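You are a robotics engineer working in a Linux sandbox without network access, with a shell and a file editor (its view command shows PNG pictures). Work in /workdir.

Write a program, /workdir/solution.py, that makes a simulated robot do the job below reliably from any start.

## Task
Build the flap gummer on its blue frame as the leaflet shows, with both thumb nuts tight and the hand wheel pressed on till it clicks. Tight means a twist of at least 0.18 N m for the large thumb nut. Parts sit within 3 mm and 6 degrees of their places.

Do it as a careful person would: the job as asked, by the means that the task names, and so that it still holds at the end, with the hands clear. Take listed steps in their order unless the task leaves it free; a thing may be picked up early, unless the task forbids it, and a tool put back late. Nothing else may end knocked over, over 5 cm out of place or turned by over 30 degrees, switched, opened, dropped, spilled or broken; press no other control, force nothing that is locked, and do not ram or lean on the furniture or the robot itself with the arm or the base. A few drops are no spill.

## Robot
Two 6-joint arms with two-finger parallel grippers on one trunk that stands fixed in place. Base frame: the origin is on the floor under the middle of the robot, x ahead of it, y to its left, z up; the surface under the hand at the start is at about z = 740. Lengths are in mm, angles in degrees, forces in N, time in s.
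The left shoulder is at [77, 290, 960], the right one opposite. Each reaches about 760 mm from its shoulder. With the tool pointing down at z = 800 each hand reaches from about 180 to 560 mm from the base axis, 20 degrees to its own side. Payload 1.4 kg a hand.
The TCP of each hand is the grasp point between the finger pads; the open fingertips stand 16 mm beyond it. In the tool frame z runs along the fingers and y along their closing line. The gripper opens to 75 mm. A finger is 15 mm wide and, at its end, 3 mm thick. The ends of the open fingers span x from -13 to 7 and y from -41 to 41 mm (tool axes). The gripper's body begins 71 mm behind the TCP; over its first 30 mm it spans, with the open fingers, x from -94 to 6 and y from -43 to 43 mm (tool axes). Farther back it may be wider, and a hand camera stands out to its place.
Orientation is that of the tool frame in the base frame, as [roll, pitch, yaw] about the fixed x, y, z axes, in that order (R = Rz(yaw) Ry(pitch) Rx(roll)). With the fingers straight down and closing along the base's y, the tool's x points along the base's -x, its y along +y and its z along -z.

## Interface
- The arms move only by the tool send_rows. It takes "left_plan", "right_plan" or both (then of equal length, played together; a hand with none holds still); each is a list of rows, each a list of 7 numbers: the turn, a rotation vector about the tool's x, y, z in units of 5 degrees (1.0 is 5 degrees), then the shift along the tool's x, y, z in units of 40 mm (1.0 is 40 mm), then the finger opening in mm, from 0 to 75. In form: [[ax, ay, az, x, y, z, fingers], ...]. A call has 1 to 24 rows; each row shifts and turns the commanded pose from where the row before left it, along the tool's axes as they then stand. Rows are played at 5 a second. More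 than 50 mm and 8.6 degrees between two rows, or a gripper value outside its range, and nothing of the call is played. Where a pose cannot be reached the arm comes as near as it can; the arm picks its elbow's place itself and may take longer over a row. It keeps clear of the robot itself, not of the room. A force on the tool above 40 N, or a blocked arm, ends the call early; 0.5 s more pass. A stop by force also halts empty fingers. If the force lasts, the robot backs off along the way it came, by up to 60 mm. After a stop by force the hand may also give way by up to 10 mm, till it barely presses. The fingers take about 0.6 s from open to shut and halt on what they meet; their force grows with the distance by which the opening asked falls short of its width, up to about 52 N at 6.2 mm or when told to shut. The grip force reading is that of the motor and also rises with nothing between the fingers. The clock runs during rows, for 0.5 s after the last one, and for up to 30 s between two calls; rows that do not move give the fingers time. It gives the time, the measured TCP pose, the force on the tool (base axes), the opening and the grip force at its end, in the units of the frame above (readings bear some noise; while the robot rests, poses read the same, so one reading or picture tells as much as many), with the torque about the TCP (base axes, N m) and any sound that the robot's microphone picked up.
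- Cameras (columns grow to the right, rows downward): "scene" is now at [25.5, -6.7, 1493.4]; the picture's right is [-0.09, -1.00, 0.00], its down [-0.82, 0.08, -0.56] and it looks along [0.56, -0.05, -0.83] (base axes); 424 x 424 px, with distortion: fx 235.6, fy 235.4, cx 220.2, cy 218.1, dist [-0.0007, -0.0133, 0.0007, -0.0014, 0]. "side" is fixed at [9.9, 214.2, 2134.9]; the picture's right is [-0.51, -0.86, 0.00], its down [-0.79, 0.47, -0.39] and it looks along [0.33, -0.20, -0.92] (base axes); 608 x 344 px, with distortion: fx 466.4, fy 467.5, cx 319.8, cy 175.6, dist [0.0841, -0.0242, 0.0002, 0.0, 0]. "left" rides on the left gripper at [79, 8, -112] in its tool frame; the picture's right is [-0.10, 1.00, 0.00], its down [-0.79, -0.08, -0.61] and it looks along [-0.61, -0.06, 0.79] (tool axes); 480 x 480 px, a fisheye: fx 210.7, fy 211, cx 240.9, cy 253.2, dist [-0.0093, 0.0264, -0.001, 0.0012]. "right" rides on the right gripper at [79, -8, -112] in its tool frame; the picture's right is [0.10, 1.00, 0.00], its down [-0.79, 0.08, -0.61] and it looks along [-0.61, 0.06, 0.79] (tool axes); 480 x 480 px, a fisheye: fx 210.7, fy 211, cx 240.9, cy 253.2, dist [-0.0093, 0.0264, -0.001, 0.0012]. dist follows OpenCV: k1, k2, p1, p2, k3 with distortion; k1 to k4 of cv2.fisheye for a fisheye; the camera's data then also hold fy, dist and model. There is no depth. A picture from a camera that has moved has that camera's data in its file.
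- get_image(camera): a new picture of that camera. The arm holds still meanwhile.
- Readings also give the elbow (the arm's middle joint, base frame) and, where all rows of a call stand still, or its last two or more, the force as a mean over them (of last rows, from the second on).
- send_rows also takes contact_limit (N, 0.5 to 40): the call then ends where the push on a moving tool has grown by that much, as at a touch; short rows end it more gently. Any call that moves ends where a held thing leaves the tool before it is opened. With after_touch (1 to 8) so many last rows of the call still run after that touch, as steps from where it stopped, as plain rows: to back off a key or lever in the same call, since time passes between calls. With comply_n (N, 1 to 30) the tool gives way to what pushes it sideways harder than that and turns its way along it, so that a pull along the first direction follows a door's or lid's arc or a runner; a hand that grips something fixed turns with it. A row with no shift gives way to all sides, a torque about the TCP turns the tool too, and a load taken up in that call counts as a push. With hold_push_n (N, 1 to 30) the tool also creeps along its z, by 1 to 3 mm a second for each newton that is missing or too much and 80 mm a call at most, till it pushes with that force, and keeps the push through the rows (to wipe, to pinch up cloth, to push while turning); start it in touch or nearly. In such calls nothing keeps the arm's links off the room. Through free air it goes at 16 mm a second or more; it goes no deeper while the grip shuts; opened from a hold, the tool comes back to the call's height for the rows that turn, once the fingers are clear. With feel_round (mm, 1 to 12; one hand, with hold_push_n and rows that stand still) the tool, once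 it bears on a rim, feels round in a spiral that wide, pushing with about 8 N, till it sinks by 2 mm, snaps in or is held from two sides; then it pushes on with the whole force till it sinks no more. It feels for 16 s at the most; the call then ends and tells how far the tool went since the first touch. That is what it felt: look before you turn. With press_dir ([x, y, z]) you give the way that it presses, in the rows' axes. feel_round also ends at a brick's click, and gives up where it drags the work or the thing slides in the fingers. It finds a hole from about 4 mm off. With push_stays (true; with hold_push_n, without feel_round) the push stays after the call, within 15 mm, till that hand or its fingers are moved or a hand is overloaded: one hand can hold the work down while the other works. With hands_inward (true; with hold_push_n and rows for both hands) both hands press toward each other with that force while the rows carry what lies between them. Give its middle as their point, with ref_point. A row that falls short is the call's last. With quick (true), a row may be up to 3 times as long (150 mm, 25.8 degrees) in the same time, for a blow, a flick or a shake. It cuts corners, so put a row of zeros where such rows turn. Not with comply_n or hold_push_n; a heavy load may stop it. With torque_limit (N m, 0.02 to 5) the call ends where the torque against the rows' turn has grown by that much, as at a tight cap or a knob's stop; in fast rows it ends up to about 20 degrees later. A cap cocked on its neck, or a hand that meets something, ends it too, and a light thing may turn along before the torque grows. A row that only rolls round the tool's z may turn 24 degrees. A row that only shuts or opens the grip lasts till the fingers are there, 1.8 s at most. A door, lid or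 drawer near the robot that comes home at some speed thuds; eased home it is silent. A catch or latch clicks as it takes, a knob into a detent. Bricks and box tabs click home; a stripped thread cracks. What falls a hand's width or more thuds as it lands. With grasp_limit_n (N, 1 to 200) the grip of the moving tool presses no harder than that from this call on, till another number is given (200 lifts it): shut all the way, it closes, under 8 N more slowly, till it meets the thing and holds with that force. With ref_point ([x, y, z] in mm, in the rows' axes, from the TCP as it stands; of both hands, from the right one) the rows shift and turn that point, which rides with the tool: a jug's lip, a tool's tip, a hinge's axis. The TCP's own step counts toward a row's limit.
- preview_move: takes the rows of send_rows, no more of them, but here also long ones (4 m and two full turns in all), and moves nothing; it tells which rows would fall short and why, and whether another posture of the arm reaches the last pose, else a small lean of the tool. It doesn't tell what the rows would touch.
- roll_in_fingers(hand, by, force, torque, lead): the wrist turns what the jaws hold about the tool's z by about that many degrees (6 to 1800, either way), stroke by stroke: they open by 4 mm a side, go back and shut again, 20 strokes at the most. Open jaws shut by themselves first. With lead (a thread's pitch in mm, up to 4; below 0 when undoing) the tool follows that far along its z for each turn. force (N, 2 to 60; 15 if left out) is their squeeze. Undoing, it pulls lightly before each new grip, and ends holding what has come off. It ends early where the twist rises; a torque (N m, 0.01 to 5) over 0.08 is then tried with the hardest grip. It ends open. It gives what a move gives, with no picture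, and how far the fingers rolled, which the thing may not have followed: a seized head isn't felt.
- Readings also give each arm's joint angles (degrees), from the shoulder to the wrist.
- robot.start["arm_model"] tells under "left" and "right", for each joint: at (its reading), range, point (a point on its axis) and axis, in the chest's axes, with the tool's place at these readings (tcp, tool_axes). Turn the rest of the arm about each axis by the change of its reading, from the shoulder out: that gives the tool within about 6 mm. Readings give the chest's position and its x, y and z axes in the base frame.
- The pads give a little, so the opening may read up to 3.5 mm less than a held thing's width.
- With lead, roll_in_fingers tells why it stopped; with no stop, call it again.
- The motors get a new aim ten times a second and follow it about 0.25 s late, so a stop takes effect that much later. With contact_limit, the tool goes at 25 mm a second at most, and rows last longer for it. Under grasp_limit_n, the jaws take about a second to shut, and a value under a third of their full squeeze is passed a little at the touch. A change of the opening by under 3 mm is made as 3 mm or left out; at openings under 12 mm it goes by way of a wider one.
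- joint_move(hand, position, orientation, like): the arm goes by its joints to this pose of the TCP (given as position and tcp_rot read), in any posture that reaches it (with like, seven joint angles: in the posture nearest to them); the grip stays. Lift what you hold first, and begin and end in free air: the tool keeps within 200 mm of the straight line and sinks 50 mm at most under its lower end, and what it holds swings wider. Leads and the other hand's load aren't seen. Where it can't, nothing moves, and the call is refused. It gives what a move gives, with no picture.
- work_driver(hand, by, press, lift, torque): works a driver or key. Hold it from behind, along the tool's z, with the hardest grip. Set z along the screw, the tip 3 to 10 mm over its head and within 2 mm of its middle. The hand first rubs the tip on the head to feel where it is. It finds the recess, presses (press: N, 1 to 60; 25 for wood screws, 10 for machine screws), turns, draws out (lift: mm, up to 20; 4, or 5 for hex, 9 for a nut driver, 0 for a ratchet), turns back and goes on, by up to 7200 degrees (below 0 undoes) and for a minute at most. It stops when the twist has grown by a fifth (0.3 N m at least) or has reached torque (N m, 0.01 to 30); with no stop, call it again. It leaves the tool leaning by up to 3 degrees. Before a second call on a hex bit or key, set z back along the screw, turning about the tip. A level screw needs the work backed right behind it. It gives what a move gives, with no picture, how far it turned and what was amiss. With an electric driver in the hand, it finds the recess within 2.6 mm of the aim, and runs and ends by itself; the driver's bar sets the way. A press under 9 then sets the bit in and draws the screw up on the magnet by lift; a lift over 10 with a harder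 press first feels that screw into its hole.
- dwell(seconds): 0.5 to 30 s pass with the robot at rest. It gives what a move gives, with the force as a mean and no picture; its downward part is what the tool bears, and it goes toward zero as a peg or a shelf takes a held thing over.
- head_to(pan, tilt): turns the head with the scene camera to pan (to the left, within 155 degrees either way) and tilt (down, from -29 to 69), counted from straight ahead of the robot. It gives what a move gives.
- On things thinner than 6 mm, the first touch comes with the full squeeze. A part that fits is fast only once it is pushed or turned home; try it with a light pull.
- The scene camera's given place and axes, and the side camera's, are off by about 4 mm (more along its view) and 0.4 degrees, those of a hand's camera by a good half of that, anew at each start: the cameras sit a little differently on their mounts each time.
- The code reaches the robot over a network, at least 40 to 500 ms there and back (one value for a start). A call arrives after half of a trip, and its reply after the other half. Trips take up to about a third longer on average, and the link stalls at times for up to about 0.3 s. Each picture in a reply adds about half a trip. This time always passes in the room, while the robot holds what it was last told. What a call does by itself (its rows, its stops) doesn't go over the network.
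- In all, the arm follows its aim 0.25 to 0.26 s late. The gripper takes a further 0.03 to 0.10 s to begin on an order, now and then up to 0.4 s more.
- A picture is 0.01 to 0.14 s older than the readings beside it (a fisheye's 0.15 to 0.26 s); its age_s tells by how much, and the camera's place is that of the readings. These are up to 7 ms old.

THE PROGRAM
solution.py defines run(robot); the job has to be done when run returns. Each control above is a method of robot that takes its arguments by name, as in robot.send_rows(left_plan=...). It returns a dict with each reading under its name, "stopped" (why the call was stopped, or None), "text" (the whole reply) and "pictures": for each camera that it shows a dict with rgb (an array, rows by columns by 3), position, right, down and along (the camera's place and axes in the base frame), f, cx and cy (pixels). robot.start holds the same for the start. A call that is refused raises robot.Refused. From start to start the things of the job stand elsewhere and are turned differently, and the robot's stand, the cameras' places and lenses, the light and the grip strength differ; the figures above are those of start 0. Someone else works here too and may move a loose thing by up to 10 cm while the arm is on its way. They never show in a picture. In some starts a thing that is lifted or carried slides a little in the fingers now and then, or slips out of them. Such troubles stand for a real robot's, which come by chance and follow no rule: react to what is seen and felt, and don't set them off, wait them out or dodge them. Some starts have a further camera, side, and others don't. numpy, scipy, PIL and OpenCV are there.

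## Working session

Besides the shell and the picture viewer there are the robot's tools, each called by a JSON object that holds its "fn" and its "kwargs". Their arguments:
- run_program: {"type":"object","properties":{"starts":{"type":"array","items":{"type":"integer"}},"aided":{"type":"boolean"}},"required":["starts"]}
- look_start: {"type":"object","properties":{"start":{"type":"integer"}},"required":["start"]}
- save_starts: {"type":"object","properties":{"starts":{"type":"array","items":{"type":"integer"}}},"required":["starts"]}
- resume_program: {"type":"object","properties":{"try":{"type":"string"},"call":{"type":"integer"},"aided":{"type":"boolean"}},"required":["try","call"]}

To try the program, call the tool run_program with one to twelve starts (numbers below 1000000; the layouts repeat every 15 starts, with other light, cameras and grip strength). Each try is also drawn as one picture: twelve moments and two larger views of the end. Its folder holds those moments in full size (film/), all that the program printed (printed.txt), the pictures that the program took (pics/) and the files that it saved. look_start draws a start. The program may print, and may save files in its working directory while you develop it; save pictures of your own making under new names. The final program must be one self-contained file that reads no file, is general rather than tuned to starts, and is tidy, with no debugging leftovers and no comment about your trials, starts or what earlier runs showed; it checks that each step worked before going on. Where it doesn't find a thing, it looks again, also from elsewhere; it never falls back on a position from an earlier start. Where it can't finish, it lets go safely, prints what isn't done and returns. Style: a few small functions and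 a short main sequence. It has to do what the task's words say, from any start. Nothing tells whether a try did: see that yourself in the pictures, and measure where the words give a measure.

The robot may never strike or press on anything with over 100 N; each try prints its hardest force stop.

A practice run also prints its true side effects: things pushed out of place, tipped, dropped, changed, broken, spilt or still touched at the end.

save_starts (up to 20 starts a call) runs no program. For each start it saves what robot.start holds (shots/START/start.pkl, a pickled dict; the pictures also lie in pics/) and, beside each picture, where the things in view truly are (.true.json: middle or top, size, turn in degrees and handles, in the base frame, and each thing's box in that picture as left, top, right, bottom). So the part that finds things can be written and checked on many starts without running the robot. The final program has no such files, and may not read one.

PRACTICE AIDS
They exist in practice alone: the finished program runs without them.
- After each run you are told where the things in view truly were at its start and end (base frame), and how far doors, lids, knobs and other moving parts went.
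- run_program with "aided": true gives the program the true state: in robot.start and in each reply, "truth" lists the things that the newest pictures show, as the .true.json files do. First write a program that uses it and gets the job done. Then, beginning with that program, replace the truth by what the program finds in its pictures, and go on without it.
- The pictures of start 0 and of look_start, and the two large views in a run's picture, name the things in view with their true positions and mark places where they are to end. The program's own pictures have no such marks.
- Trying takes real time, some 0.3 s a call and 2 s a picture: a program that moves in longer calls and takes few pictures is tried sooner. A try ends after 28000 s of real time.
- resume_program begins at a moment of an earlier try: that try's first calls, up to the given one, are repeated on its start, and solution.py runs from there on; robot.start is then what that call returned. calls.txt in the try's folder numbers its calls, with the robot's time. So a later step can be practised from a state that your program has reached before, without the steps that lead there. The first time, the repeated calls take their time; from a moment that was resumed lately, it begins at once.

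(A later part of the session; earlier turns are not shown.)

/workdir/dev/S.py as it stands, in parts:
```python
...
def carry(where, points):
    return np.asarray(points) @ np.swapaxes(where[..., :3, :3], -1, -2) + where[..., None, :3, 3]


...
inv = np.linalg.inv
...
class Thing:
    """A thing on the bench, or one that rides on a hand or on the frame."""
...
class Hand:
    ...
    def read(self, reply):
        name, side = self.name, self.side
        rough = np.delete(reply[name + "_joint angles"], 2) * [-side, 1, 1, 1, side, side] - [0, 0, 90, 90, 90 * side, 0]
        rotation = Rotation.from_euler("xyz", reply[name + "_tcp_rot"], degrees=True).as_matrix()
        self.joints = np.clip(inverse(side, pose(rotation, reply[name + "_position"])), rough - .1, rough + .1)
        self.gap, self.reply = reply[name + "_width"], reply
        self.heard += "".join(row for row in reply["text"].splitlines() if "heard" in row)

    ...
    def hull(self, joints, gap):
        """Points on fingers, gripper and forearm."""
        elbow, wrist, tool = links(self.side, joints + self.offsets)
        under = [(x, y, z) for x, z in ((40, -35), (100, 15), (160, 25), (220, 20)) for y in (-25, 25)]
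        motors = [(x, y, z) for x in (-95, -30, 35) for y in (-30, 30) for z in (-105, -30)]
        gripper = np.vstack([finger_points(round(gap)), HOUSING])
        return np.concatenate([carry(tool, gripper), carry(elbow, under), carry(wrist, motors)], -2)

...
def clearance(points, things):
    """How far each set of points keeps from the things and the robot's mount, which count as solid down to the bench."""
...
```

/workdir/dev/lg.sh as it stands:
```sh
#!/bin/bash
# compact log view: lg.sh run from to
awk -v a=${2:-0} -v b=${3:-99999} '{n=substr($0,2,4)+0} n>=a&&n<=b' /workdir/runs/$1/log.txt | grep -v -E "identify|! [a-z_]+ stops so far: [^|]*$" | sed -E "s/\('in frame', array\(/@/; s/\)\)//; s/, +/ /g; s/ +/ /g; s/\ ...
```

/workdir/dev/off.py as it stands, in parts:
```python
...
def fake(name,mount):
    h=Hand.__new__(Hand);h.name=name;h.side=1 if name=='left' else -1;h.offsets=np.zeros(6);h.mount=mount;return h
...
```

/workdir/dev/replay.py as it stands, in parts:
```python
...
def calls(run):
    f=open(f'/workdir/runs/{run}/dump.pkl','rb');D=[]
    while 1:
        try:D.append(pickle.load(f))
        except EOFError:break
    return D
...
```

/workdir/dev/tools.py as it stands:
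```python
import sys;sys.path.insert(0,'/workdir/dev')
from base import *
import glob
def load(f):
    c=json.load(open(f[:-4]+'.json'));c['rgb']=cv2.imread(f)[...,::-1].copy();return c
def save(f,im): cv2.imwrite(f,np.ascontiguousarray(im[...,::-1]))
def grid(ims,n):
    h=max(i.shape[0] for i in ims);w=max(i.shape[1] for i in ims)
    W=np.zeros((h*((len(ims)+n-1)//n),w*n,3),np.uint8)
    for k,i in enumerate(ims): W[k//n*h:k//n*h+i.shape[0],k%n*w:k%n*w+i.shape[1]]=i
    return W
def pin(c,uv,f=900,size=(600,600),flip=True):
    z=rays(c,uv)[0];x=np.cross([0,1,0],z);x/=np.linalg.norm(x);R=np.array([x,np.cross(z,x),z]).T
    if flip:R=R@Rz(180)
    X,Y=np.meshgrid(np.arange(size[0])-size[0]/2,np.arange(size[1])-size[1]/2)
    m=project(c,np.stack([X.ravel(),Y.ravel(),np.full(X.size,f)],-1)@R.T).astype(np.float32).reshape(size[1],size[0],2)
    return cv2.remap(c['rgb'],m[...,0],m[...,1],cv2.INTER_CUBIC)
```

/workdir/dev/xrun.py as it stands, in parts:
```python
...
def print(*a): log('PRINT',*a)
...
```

View /tmp/o.png

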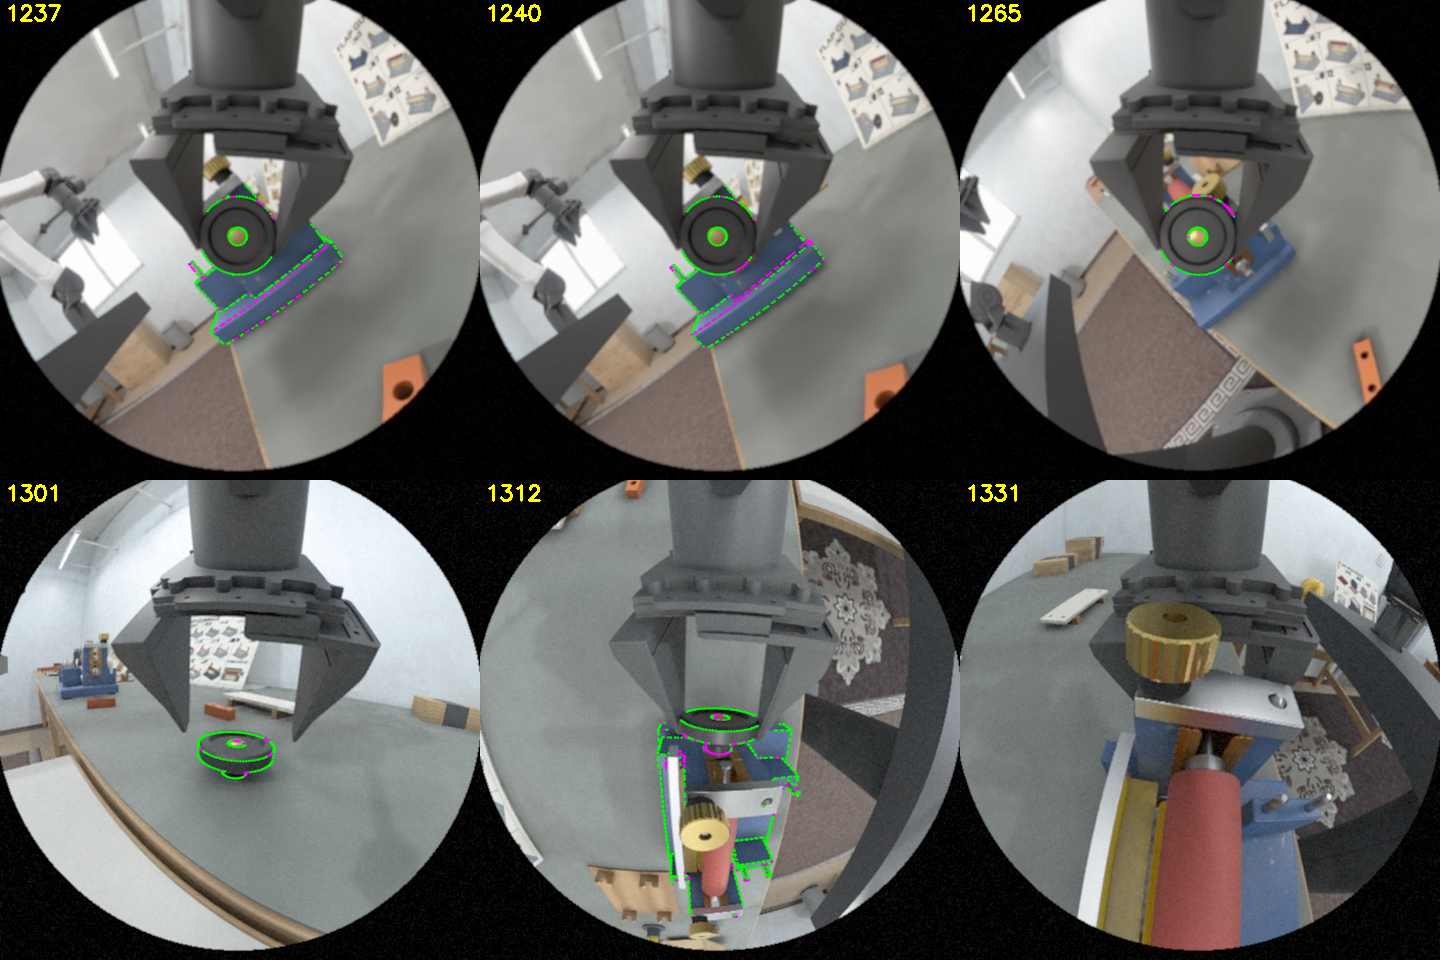

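```bash
cd /workdir && cat dev/off.py | head -20; cat > dev/near.py <<'EOF'
# near.py RUN call hand : what the hull is near
from replay import *
import sys
np.set_printoptions(precision=1,suppress=True,linewidth=200)
D=calls(sys.argv[1]);name=sys.argv[3]
for n in map(int,sys.argv[2].split(',')):
    f=[d for d in D if d[0]=='fit' and d[1]<=n and d[2]==name and d[7]=='frame'][-1];c=[d for d in D if d[0]=='call' and d[1]<=n and d[2]!='get_image'][-1]
    h=fake(name,f[6]);h.offsets=f[5];h.heard='';h.read({**c[4],'text':''});H=h.hull(h.joints,h.gap)
    print(n,'q',h.joints,'F',c[4][name+'_force'],'T',c[4][name+'_wrist_torque'],'gap',h.gap)
    i=H[:,2].argmin();print('  lowest',H[i],'in tool',carry(inv(h.pose),H[i])[0],'eye',h.eye)
    for k,p in f[12]+[('frame',f[9])]:
        g=clearance(H[:,None],[Thing(k,p)])
        if g.min()<20: print('  ',k,p[:3,3],'%.1f'%g.min(),'tool pt',carry(inv(h.pose),H[g.argmin()])[0])
EOF
./py dev/near.py 023_start45 1248,1250,1258 right; ./py dev/near.py 023_start56 1323,1326,1327,1328 right; N=300 W=150 dev/lg.sh 023_start56 1323 1340 | head
```

```text
from S import *
import pickle,time,glob
from tools import save,grid
np.set_printoptions(precision=2,suppress=True,linewidth=200)
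NM={'gummer frame':'frame','bearing block':'block','brass gumming roller':'brass roller','red pressure roller':'red roller','paste trough':'trough','wiper bar':'wiper','feed table':'table','guide fence':'fence','cap plate':'cap','rubber buffer':'buffer','large thumb nut':'nut','hand wheel':'wheel'}
def fake(name,mount):
    h=Hand.__new__(Hand);h.name=name;h.side=1 if name=='left' else -1;h.offsets=np.zeros(6);h.mount=mount;return h
def load(s):
    log,_,tr=pickle.load(open(f'/workdir/runs/007_start{s}/log.pkl','rb'));H={};V=[];th={}
    for e in log:
        h=H.setdefault(e['hand'],fake(e['hand'],e['mount']));h.joints,h.gap=e['q'],e['gap'];V.append(View(e['pic'],h));V[-1].raw=e['pic']['rgb']
        for t in e['truth']: th[(t['name'],round(t['centre'][0]/9),round(t['centre'][1]/9))]=t
    return H,V,[(NM.get(t['name'],t['name']),np.array(t['centre']),t['yaw']) for t in th.values()]
def overlay(view,items,zoom=1,crop=False,size=500):
    im=(255*np.clip(view.rgb*view.white/255,0,1)**.7).astype(np.uint8);E=[]
    for shape,where,others in items:
        try: e=Edges(view,shape,where,others,1500)
        except Trouble: continue
        e.search(3);E.append((e.pixels,e.match(np.zeros(len(e.pixels)),1)[1]))
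    lo=np.zeros(2,int)
1248 q [ 26.9  56.4 -14.8 -55.6  58.   21. ] F [-3.3, -1.5, 1.6] T [-0.01, -0.05, 0.05] gap 52.4
  lowest [427.2  29.9 786.6] in tool [  5.5 -29.7  12.7] eye [ 395.5 -106.9  824.2]
   wheel [424.1  53.  827.1] -3.7 tool pt [  5.5 -27.5  16. ]
   red roller [454.1 158.1 831.8] 17.7 tool pt [ -5.  -27.5  16. ]
   cap [427.6  72.2 855.2] 19.5 tool pt [ -5.  -27.5  16. ]
   brass roller [453.6 158.1 800.8] 7.0 tool pt [  2.9 -26.   16. ]
   nut [446.9  66.3 873.4] 18.2 tool pt [ -7.1 -29.6  13.4]
1250 q [ 27.3  58.5 -19.4 -50.2  57.7  21.9] F [-6.2, -5.7, 2.9] T [0.04, -0.1, -0.03] gap 52.4
  lowest [425.9  31.5 786.8] in tool [  5.5 -29.8  12.7] eye [ 397.1 -104.8  828.5]
   wheel [424.1  53.  827.1] -3.7 tool pt [-16.5  26.  -10. ]
   block [426.6  72.2 792.2] 18.9 tool pt [ -5.  -27.5  16. ]
   red roller [454.1 158.1 831.8] 16.4 tool pt [ -5.  -27.5  16. ]
   cap [427.6  72.2 855.2] 18.2 tool pt [ -5.  -27.5  16. ]
   block [427.1  72.2 823.2] 18.9 tool pt [ -5.  -27.5  16. ]
   brass roller [453.6 158.1 800.8] 5.9 tool pt [  2.9 -26.   16. ]
   wiper [489.7 146.8 794.2] 19.4 tool pt [ -7.1 -29.6  13.4]
   nut [446.9  66.3 873.4] 17.1 tool pt [ -7.1 -29.6  13.4]
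1258 q [ 27.5  59.2 -20.6 -49.1  57.7  20.4] F [-4.7, -10.6, 6.5] T [0.03, -0.12, -0.07] gap 52.4
  lowest [424.   32.7 786.3] in tool [  5.5 -29.8  12.8] eye [ 395.1 -102.7  830.6]
   wheel [424.1  53.  827.1] -3.3 tool pt [  5.5 -26.   12.8]
   block [426.6  72.2 792.2] 17.0 tool pt [-5.  27.5 16. ]
   red roller [454.1 158.1 831.8] 15.2 tool pt [-11.3  26.    8.2]
   cap [427.6  72.2 855.2] 16.3 tool pt [-5.  27.5 16. ]
   block [427.1  72.2 823.2] 17.0 tool pt [-5.  27.5 16. ]
   brass roller [453.6 158.1 800.8] 5.3 tool pt [  2.9 -26.   16. ]
   wiper [489.7 146.8 794.2] 18.8 tool pt [ -7.1 -29.6  13.4]
   nut [446.9  66.3 873.4] 14.2 tool pt [-58.6  48.9 -41.1]
   frame [435.8 165.6 744.6] 19.9 tool pt [ -2.4 -29.   16. ]
1323 q [ -5.4  48.3  18.9 -51.2  50.8 -87.1] F [-0.7, -0.3, -0.8] T [-0.02, 0.01, 0.0] gap 52.5
  lowest [ 432.2 -277.3  752.7] in tool [-84.8  54.  -55. ] eye [ 423.7 -224.   925.9]
   brass roller [408.8 -42.9 798.9] 18.3 tool pt [ 2.9 26.  16. ]
   fence [ 368.5 -268.2  740. ] 10.1 tool pt [-73.5  26.  -47.8]
   wheel [ 404.6 -155.   822.5] -3.9 tool pt [-7.1 26.  13.4]
   nut [ 422.1 -135.4  869.8] 19.0 tool pt [ 5.5 27.5 16. ]
   red roller [409.4 -43.4 829.9] 19.7 tool pt [ 2.9 26.  16. ]
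   cap [ 401.8 -133.3  851.7] 19.8 tool pt [ 5.5 27.5 16. ]
1326 q [ -4.   46.8  19.8 -52.8  49.7 -89.9] F [-0.7, -12.2, -1.2] T [-0.12, 0.02, 0.08] gap 52.5
  lowest [ 432.9 -271.8  757. ] in tool [-84.8  54.  -55. ] eye [ 424.6 -213.7  928.7]
   wiper [446.5 -46.1 792.2] 14.3 tool pt [ 5.5 27.5 16. ]
   block [ 400.8 -132.4  788.7] 13.7 tool pt [  5.5 -27.5  16. ]
   brass roller [408.8 -42.9 798.9] 17.5 tool pt [-2.4 26.  16. ]
   fence [ 368.5 -268.2  740. ] 10.3 tool pt [-79.8  26.  -50.6]
   buffer [ 421.9 -135.2  860. ] 16.0 tool pt [ 5.5 27.5 16. ]
   wheel [ 404.6 -155.   822.5] -3.7 tool pt [-11.3  26.    8.2]
   nut [ 422.1 -135.4  869.8] 12.5 tool pt [ 5.5 27.5 16. ]
   red roller [409.4 -43.4 829.9] 18.5 tool pt [-2.4 26.  16. ]
   cap [ 401.8 -133.3  851.7] 13.0 tool pt [  5.5 -27.5  16. ]
   block [ 401.3 -132.9  819.7] 13.7 tool pt [  5.5 -27.5  16. ]
   frame [392.1 -40.5 744.6] 17.4 tool pt [  5.5 -27.5  16. ]
1327 q [ -3.8  46.7  19.9 -53.1  49.8 -90.5] F [-1.0, -16.8, 0.2] T [-0.13, 0.04, 0.06] gap 52.5
  lowest [ 432.5 -270.5  756.8] in tool [-84.8  54.  -55. ] eye [ 425.1 -212.7  928.6]
   wiper [446.5 -46.1 792.2] 13.1 tool pt [ 5.5 27.5 16. ]
   block [ 400.8 -132.4  788.7] 13.1 tool pt [ 5.5 27.5 16. ]
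   brass roller [408.8 -42.9 798.9] 17.1 tool pt [-7.1 26.  13.4]
   fence [ 368.5 -268.2  740. ] 9.6 tool pt [-84.8  26.  -55. ]
   buffer [ 421.9 -135.2  860. ] 14.8 tool pt [ 5.5 27.5 16. ]
   wheel [ 404.6 -155.   822.5] -3.1 tool pt [-11.3  26.    8.2]
   nut [ 422.1 -135.4  869.8] 11.4 tool pt [ 5.5 27.5 16. ]
   red roller [409.4 -43.4 829.9] 18.5 tool pt [-2.4 26.  16. ]
   cap [ 401.8 -133.3  851.7] 11.7 tool pt [  5.5 -27.5  16. ]
   block [ 401.3 -132.9  819.7] 13.1 tool pt [ 5.5 27.5 16. ]
   frame [392.1 -40.5 744.6] 16.0 tool pt [  5.5 -27.5  16. ]
1328 q [  17.9   33.2   14.1  -37.7   -1.2 -117.9] F [1.9, -12.1, 11.1] T [0.11, -0.02, 0.08] gap 52.6
  lowest [ 404.8 -165.3  781.9] in tool [ 2.9 29.5 16. ] eye [409.6 -79.5 905.7]
   wiper [446.5 -46.1 792.2] 17.4 tool pt [  5.5  36.5 -35. ]
   block [ 400.8 -132.4  788.7] 15.6 tool pt [  5.5  26.5 -31.9]
   brass roller [408.8 -42.9 798.9] 1.3 tool pt [ 5.5 26.5 12.7]
   buffer [ 421.9 -135.2  860. ] 14.7 tool pt [  5.5  26.5 -61. ]
   wheel [ 404.6 -155.   822.5] -4.7 tool pt [ 5.5 26.5 -0.3]
   nut [ 422.1 -135.4  869.8] 10.8 tool pt [  3.  22. -90.]
   red roller [409.4 -43.4 829.9] 12.6 tool pt [  5.5  26.5 -37.8]
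   cap [ 401.8 -133.3  851.7] 6.9 tool pt [  5.5 -26.5 -55. ]
   block [ 401.3 -132.9  819.7] 13.3 tool pt [  5.5  26.5 -61. ]
   frame [392.1 -40.5 744.6] 11.0 tool pt [  5.5 -30.  -52. ]
1323 rub [110.3 15.3 53.2] F [0.4 -0.7 -0.8]
1323 thread True 
1324 rub [106.9 15.1 53.5] F [3.5 3.3 -2.1]
1325 rub [105 15.2 53.8] F [8.5 0.4 -1.3]
1326 rub [103.7 15.1 53.9] F [12.2 0.4 -1]
1327 rub [102.4 15.2 54] F [16.8 0.5 0.5]
1327 END ^^^^^^^
1329 rub [111.8 -6.6 36] F [10.8 1.9 2.6]
1331 fit wheel 0.00 moved [0 0 0 0 0 0] @[-3.3 35.3 4.9 111.3 -6.6 36.4] 
1331 fit wheel 0.00 moved [0 0 0 0 0 -0] @[-3.3 35.3 4.9 111.2 -6.6 36.6] 
```

```bash
cd /workdir && N=300 W=150 dev/lg.sh 023_start51 1030 1112 | grep -E "fit|settle" | head -24; C=1 G=3 S=520 ./py dev/show.py 023_start51 1040 1071 1099
```

```text
1030 fit wheel 0.55 moved [-0.5 1 0 -0.5 -0.3 -0.5] z 1.2 
1032 settle 1 calls left [0.7 -0.5 -0.2 0.3 -0.3 -0.9]
1038 fit wheel 0.51 moved [0.3 -0.8 0 0 0.1 1.5] @[0.3 88.9 -0.1 132.7 16.2 90.1] 
1038 fit frame 0.53 moved [-0.8 0.8 0.1 -3.4 0.1 3.7] z 5.0 
1040 fit wheel 0.49 moved [0.1 0 0 0 0 -0] @[0.3 89.9 -0.3 112.7 15.4 81.5] 
1040 fit frame 0.56 moved [0 -0.3 -0.1 1.1 0.5 0.3] z 5.3 
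1042 settle 2 calls left [0 0.1 0.1 -0.2 0.2 0]
1043 fit wheel 0.47 moved [0 0 0 0 0.1 -0] @[1.8 89.9 1.5 112.3 20.3 78.1] 
1043 fit frame 0.56 moved [0.1 0.4 0.1 -0.8 0.2 -0.5] z 4.8 
1045 settle 2 calls left [0.1 0.1 0.5 -0.3 -0.5 0]
1052 settle 3 calls left [-0.2 -0.5 0.3 0.1 -0.2 0.1]
1068 fit wheel 0.43 moved [-0.3 -0.4 0 0 -0.3 0.4] @[-0.2 89.9 -0.1 113 16.9 81.4] 
1068 fit wheel 0.43 moved [0 -0.5 0 0 0 0.5] @[0.1 89.7 -0.3 113.2 17.2 81.5] 
1068 fit wheel 0.43 moved [-0.3 -0.4 0 0 -0.3 0.3] @[-0.2 89.9 -0.1 113 16.8 81.2] 
1068 fit wheel 0.30 moved [0 2.3 0 0.2 0.1 3.7] @[0.6 92.3 -0.9 111.4 17.2 81.1] 
1068 fit wheel 0.37 moved [-0.1 2.5 0 0 0.3 -3.5] @[0.6 92.6 -0.8 114.2 17.4 81.2] 
1068 fit wheel 0.43 moved [-0.2 0 0 0 -0.2 0.3] @[-0.1 89.8 -0.1 113 16.9 81.2] 
1068 fit wheel 0.43 moved [-0.2 -0.8 0 0 -0.2 0.5] @[-0.1 89.8 -0.2 113.1 17 81.5] 
1068 fit frame 0.57 moved [-0.1 -0.2 -0.1 0.1 -0.4 0.5] z 5.4 
1070 settle 2 calls left [0.2 -0.4 -0.5 -0.2 -0.3 0]
1071 fit wheel 0.43 moved [-0.2 0 0 0 -0.4 -0] @[0.7 89.7 1.8 111.7 19.7 78] 
1071 fit wheel 0.44 moved [-0.2 0 0 0 -0.4 0.1] @[0.7 89.7 1.8 111.8 19.8 78.2] 
1071 fit wheel 0.43 moved [-0.2 0 0 0 -0.5 -0.1] @[0.7 89.6 1.8 111.7 19.7 77.8] 
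1071 fit wheel 0.43 moved [-0.2 0 0 0 -0.5 5] @[0.7 89.7 1.8 111.7 19.7 78] 
```

View /tmp/o.png

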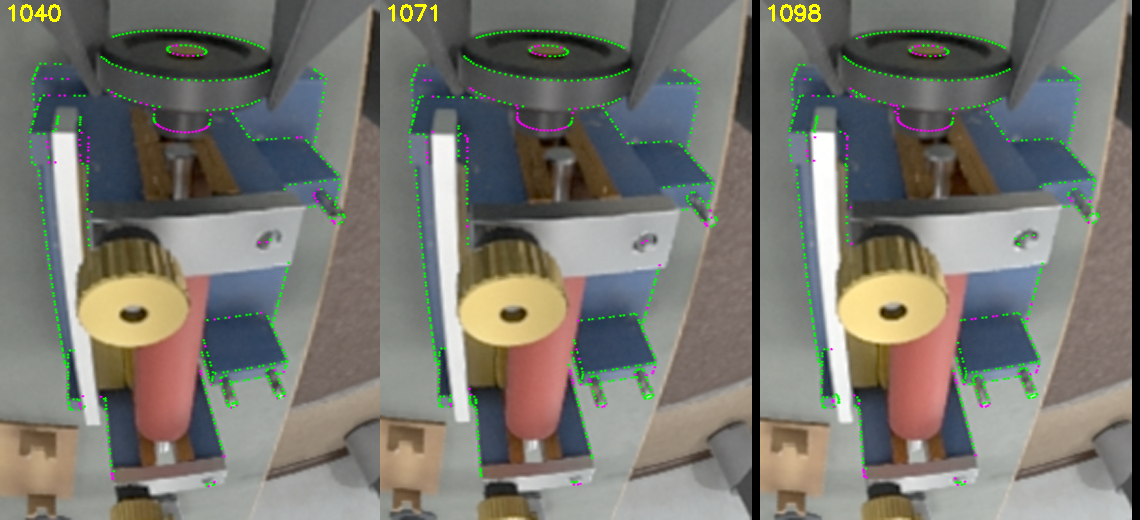

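```bash
cd /workdir && N=300 W=160 dev/lg.sh 023_start58 419 456 | grep -v -E "fit frame|settle|lower off" | tail -14; echo; N=300 W=160 dev/lg.sh 023_start58 504 580 | grep -v -E "fit frame|settle|lower off|grip" | head -30; echo; N=300 W=170 dev/lg.sh 023_start48 111 330 | grep -E "choose_tow|plan|PRINT|PULLED|survey|search" | head -30
```

```text
445 fit trough 0.39 moved [-0.2 -9.6 -0.2 6.4 0 -0.9] @[-0.6 1.6 0 6.6 13.5 86] TRUE [1.9 14.3] foot 87 tilt 1
449 dip 19.3 went 13.3 F [-2.2 -2.8 0.3]
449 enter 
452 fit trough 0.16 moved [0.7 -1.4 -0.9 -0.6 -1.2 2.7] @[0.3 -2.2 -1.1 2.5 12.1 40.6] TRUE [0.8 15.1] foot 24 tilt 15
452 fit trough 0.19 moved [1 8 -0.7 -4.7 -0.8 4.5] @[0.7 7.3 -0.9 -6.7 12.5 42.2] TRUE [0.8 15.1] foot 24 tilt 15
452 fit trough 0.20 moved [0.6 1 -0.9 -1.8 -1.1 3.4] @[0.2 0.2 -1.1 6.2 12.2 41.3] TRUE [0.8 15.1] foot 24 tilt 15
452 fit trough 0.15 moved [0.1 2 -1.3 -1.6 0.1 1.6] @[-0.2 1.2 -1.6 1.5 13.3 34.4] TRUE [0.8 15.1] foot 24 tilt 15
452 fit trough 0.17 moved [0.8 -0.1 1.1 -2 0.2 0.5] @[0.4 -0.8 0.9 1 13.5 43.3] TRUE [0.8 15.1] foot 24 tilt 15
452 fit trough 0.22 moved [0.2 -0.6 -1.8 3.1 -0.6 0.5] @[-0.1 -13.3 -2.1 8.8 12.7 39] TRUE [0.8 15.1] foot 24 tilt 15
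452 fit trough 0.43 moved [0.1 3.4 -0.4 -1.5 0.5 2.7] @[-0.3 14.6 -0.5 -0.7 13.8 41.4] TRUE [0.8 15.1] foot 24 tilt 15
453 ! send_rows stopped in row 4 (right hand): the force on the tool passed its limit at 40 N (the readings are from after the stop); the commanded pose is now 
454 enter TROUBLE the right arm was stopped: stopped in row 4 (right hand): the force on the tool passed its limit at 40 N (the readings are from after the stop
454 mount TROUBLE the right arm was stopped: stopped in row 4 (right hand): the force on the tool passed its limit at 40 N (the readings are from after the stop
454 PRINT Trying again since the right arm was stopped: stopped in row 4 (right hand): the force on the tool passed its limit at 40 N (the readings are from aft

504 fit trough 0.49 moved [2.5 0.6 -0.5 1.3 0.1 0.9] @[2.5 0.6 -0.5 1.3 15.5 23.9] TRUE [0.8 15.1] foot 24 tilt 0
504 fit trough 0.50 moved [-2.2 1.4 -0.5 0.7 -1.7 -3.3] @[-2.2 1.4 -0.5 0.7 13.7 25.7] TRUE [0.8 15.1] foot 24 tilt 0
504 fit trough 0.45 moved [3.9 2.9 0.2 0.7 0.4 -5.9] @[3.9 2.9 0.2 0.7 15.8 29.1] TRUE [0.8 15.1] foot 24 tilt 0
504 fit trough 0.33 moved [3.2 -2 -1 -0.6 -0.2 -4.2] @[3.2 -2 -1 -0.6 15.2 38.8] TRUE [0.8 15.1] foot 24 tilt 0
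504 fit trough 0.25 moved [0.7 1.1 -1.7 -1.7 -1.5 -2.8] @[0.7 1.1 -1.7 -1.7 13.9 50.2] TRUE [0.8 15.1] foot 24 tilt 0
504 see_mounted [2.5 0.6 -0.5 0.2 1.3 0.9] 
504 mount 
504 CHECKPOINT 3
504 plan brass roller 12.0 l w34 t10 c0 [527 289]>[383 39] q[-42 31 19 -64 0 -60] 
511 fit brass roller 0.50 moved [0 0.3 0.3 -3.2 0.2 -0.7] z 24.3 
511 fit brass roller 0.44 moved [-0.4 0 -179.6 -2.9 0.2 -0.5] z 24.5 
513 fit brass roller 0.46 moved [0 0.4 -0.2 0.2 0.7 0.5] z 24.8 
517 pick True 
518 ! send_rows heard: thud | stopped in row 7 (left hand): the held thing left the tool; the commanded pose is now the measured one
519 mount TROUBLE the left arm was stopped: stopped in row 7 (left hand): the held thing left the tool; the commanded pose is now the measured one
519 PRINT Trying again since the left arm was stopped: stopped in row 7 (left hand): the held thing left the tool; the commanded pose is now the measured one.
528 search 21 missing [] offsets [-1.5 -0.4 -0.6 -2.3 0 0.7] [-2.2 -0.1 -0.3 1.5 0.7 1.4] cpu8
528 recover cpu8
528 plan brass roller 13.9 l w34 t10 c0 [528 291]>[383 39] q[-53 37 18 -67 28 -50] 
532 fit brass roller 0.51 moved [0 -0.2 -0.4 -0.1 -0.9 -0.7] z 24.3 
532 fit brass roller 0.45 moved [0.3 0 179.7 -0.2 -0.8 -1.3] z 23.7 
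534 fit brass roller 0.50 moved [0 -0.1 0.2 -0.2 0.4 0.7] z 25.0 
537 pick True 
541 fit brass roller 0.59 moved [0 0.4 0.1 -0.5 0.1 -2.6] @[-1.2 0.2 -0.1 0.1 10.7 147] TRUE [5 13.8] foot 132 tilt 90
544 fit brass roller 0.59 moved [0 -0.2 0 0.1 0 0] @[-0.5 -0.6 0.5 1.8 14.1 122.7] TRUE [11.1 13.7] foot 107 tilt 90
548 fit brass roller 0.59 moved [0 -0.9 -0.1 0.3 0.3 -2.1] @[-0.1 -0.2 0.4 -1.4 12.9 121.1] TRUE [7 14.1] foot 103 tilt 91
555 dip 17.9 went 14.9 F [-0.4 -0.8 -3.7]
555 enter 
557 fit brass roller 0.58 moved [0 1.2 0.1 -0.4 -0.3 2] @[-0.2 1.3 -0.5 -0.5 15.9 88.9] TRUE [8.7 16.4] foot 70 tilt 92
562 fit brass roller 0.59 moved [0 0.1 0 0.1 0 0] @[-1.1 2.1 -0.3 -2.3 13.5 90.7] TRUE [6 14] foot 69 tilt 92

111 survey 21 missing [] offsets [1.8 -0.2 0.4 2.5 -1.9 -2.1] [0.6 -0.2 -0.2 0.4 1.1 -0.7] cpu32
111 choose_tow [541 5 14] > [421 13 68] n 2 cost 13 way ['block' 'cap' 'block'] 
111 plan cap 16.9 l w22 t0 c0 [290 -2]>[420 448] q[18 49 -2 -50 2 -18] || l w57.8 t0 c0 [420 448]>[441 102] q[-24 38 -10 -31 2 92] 
131 plan block 16.6 l w20.6 t0 c0 [341 82]>[284 620] q[47 41 9 -52 2 -77] || l w20.6 t10 c0 [284 620]>[441 102] q[-29 39 -9 -43 3 7] 
143 PRINT Trying again since the left arm was stopped: stopped in row 7 (left hand): the held thing left the tool; the commanded pose is now the measured one.
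152 search 21 missing [] offsets [1.8 -0.2 0.4 2.5 -1.9 -2.1] [0.6 -0.2 -0.2 0.4 1.1 -0.7] 
152 plan block 16.8 l w20.6 t10 c0 [467 147]>[284 620] q[55 39 11 -57 11 65] || l w20.6 t10 c0 [284 620]>[441 102] q[-29 39 -9 -43 3 7] 
323 survey 21 missing [] offsets [1.8 0 -0.4 3 -1.9 -2] [0.6 -0.1 -0.4 0.4 0.9 -0.8] cpu56
323 choose_tow [440 -5 69] > [440 -5 69] n 0 cost 3 way ['block'] 
323 plan block 9.8 l w20.6 t20 c0 [286 623]>[393 -83] q[-52 51 -21 -50 11 29] 
323 plan block 18.5 r w26.6 t10 c0 [388 112]>[336 -576] q[-36 46 2 -44 -10 66] || r w20.6 t10 c0 [336 -576]>[393 -83] q[31 35 6 -47 -9 -52] 
323 plan block 9.4 r w20.6 t0 c0 [323 -353]>[393 -83] q[28 41 -3 -38 -1 -49] 
323 plan block 14.2 l w20.6 t20 c0 [260 115]>[393 -83] q[-52 51 -21 -50 11 29] 
```

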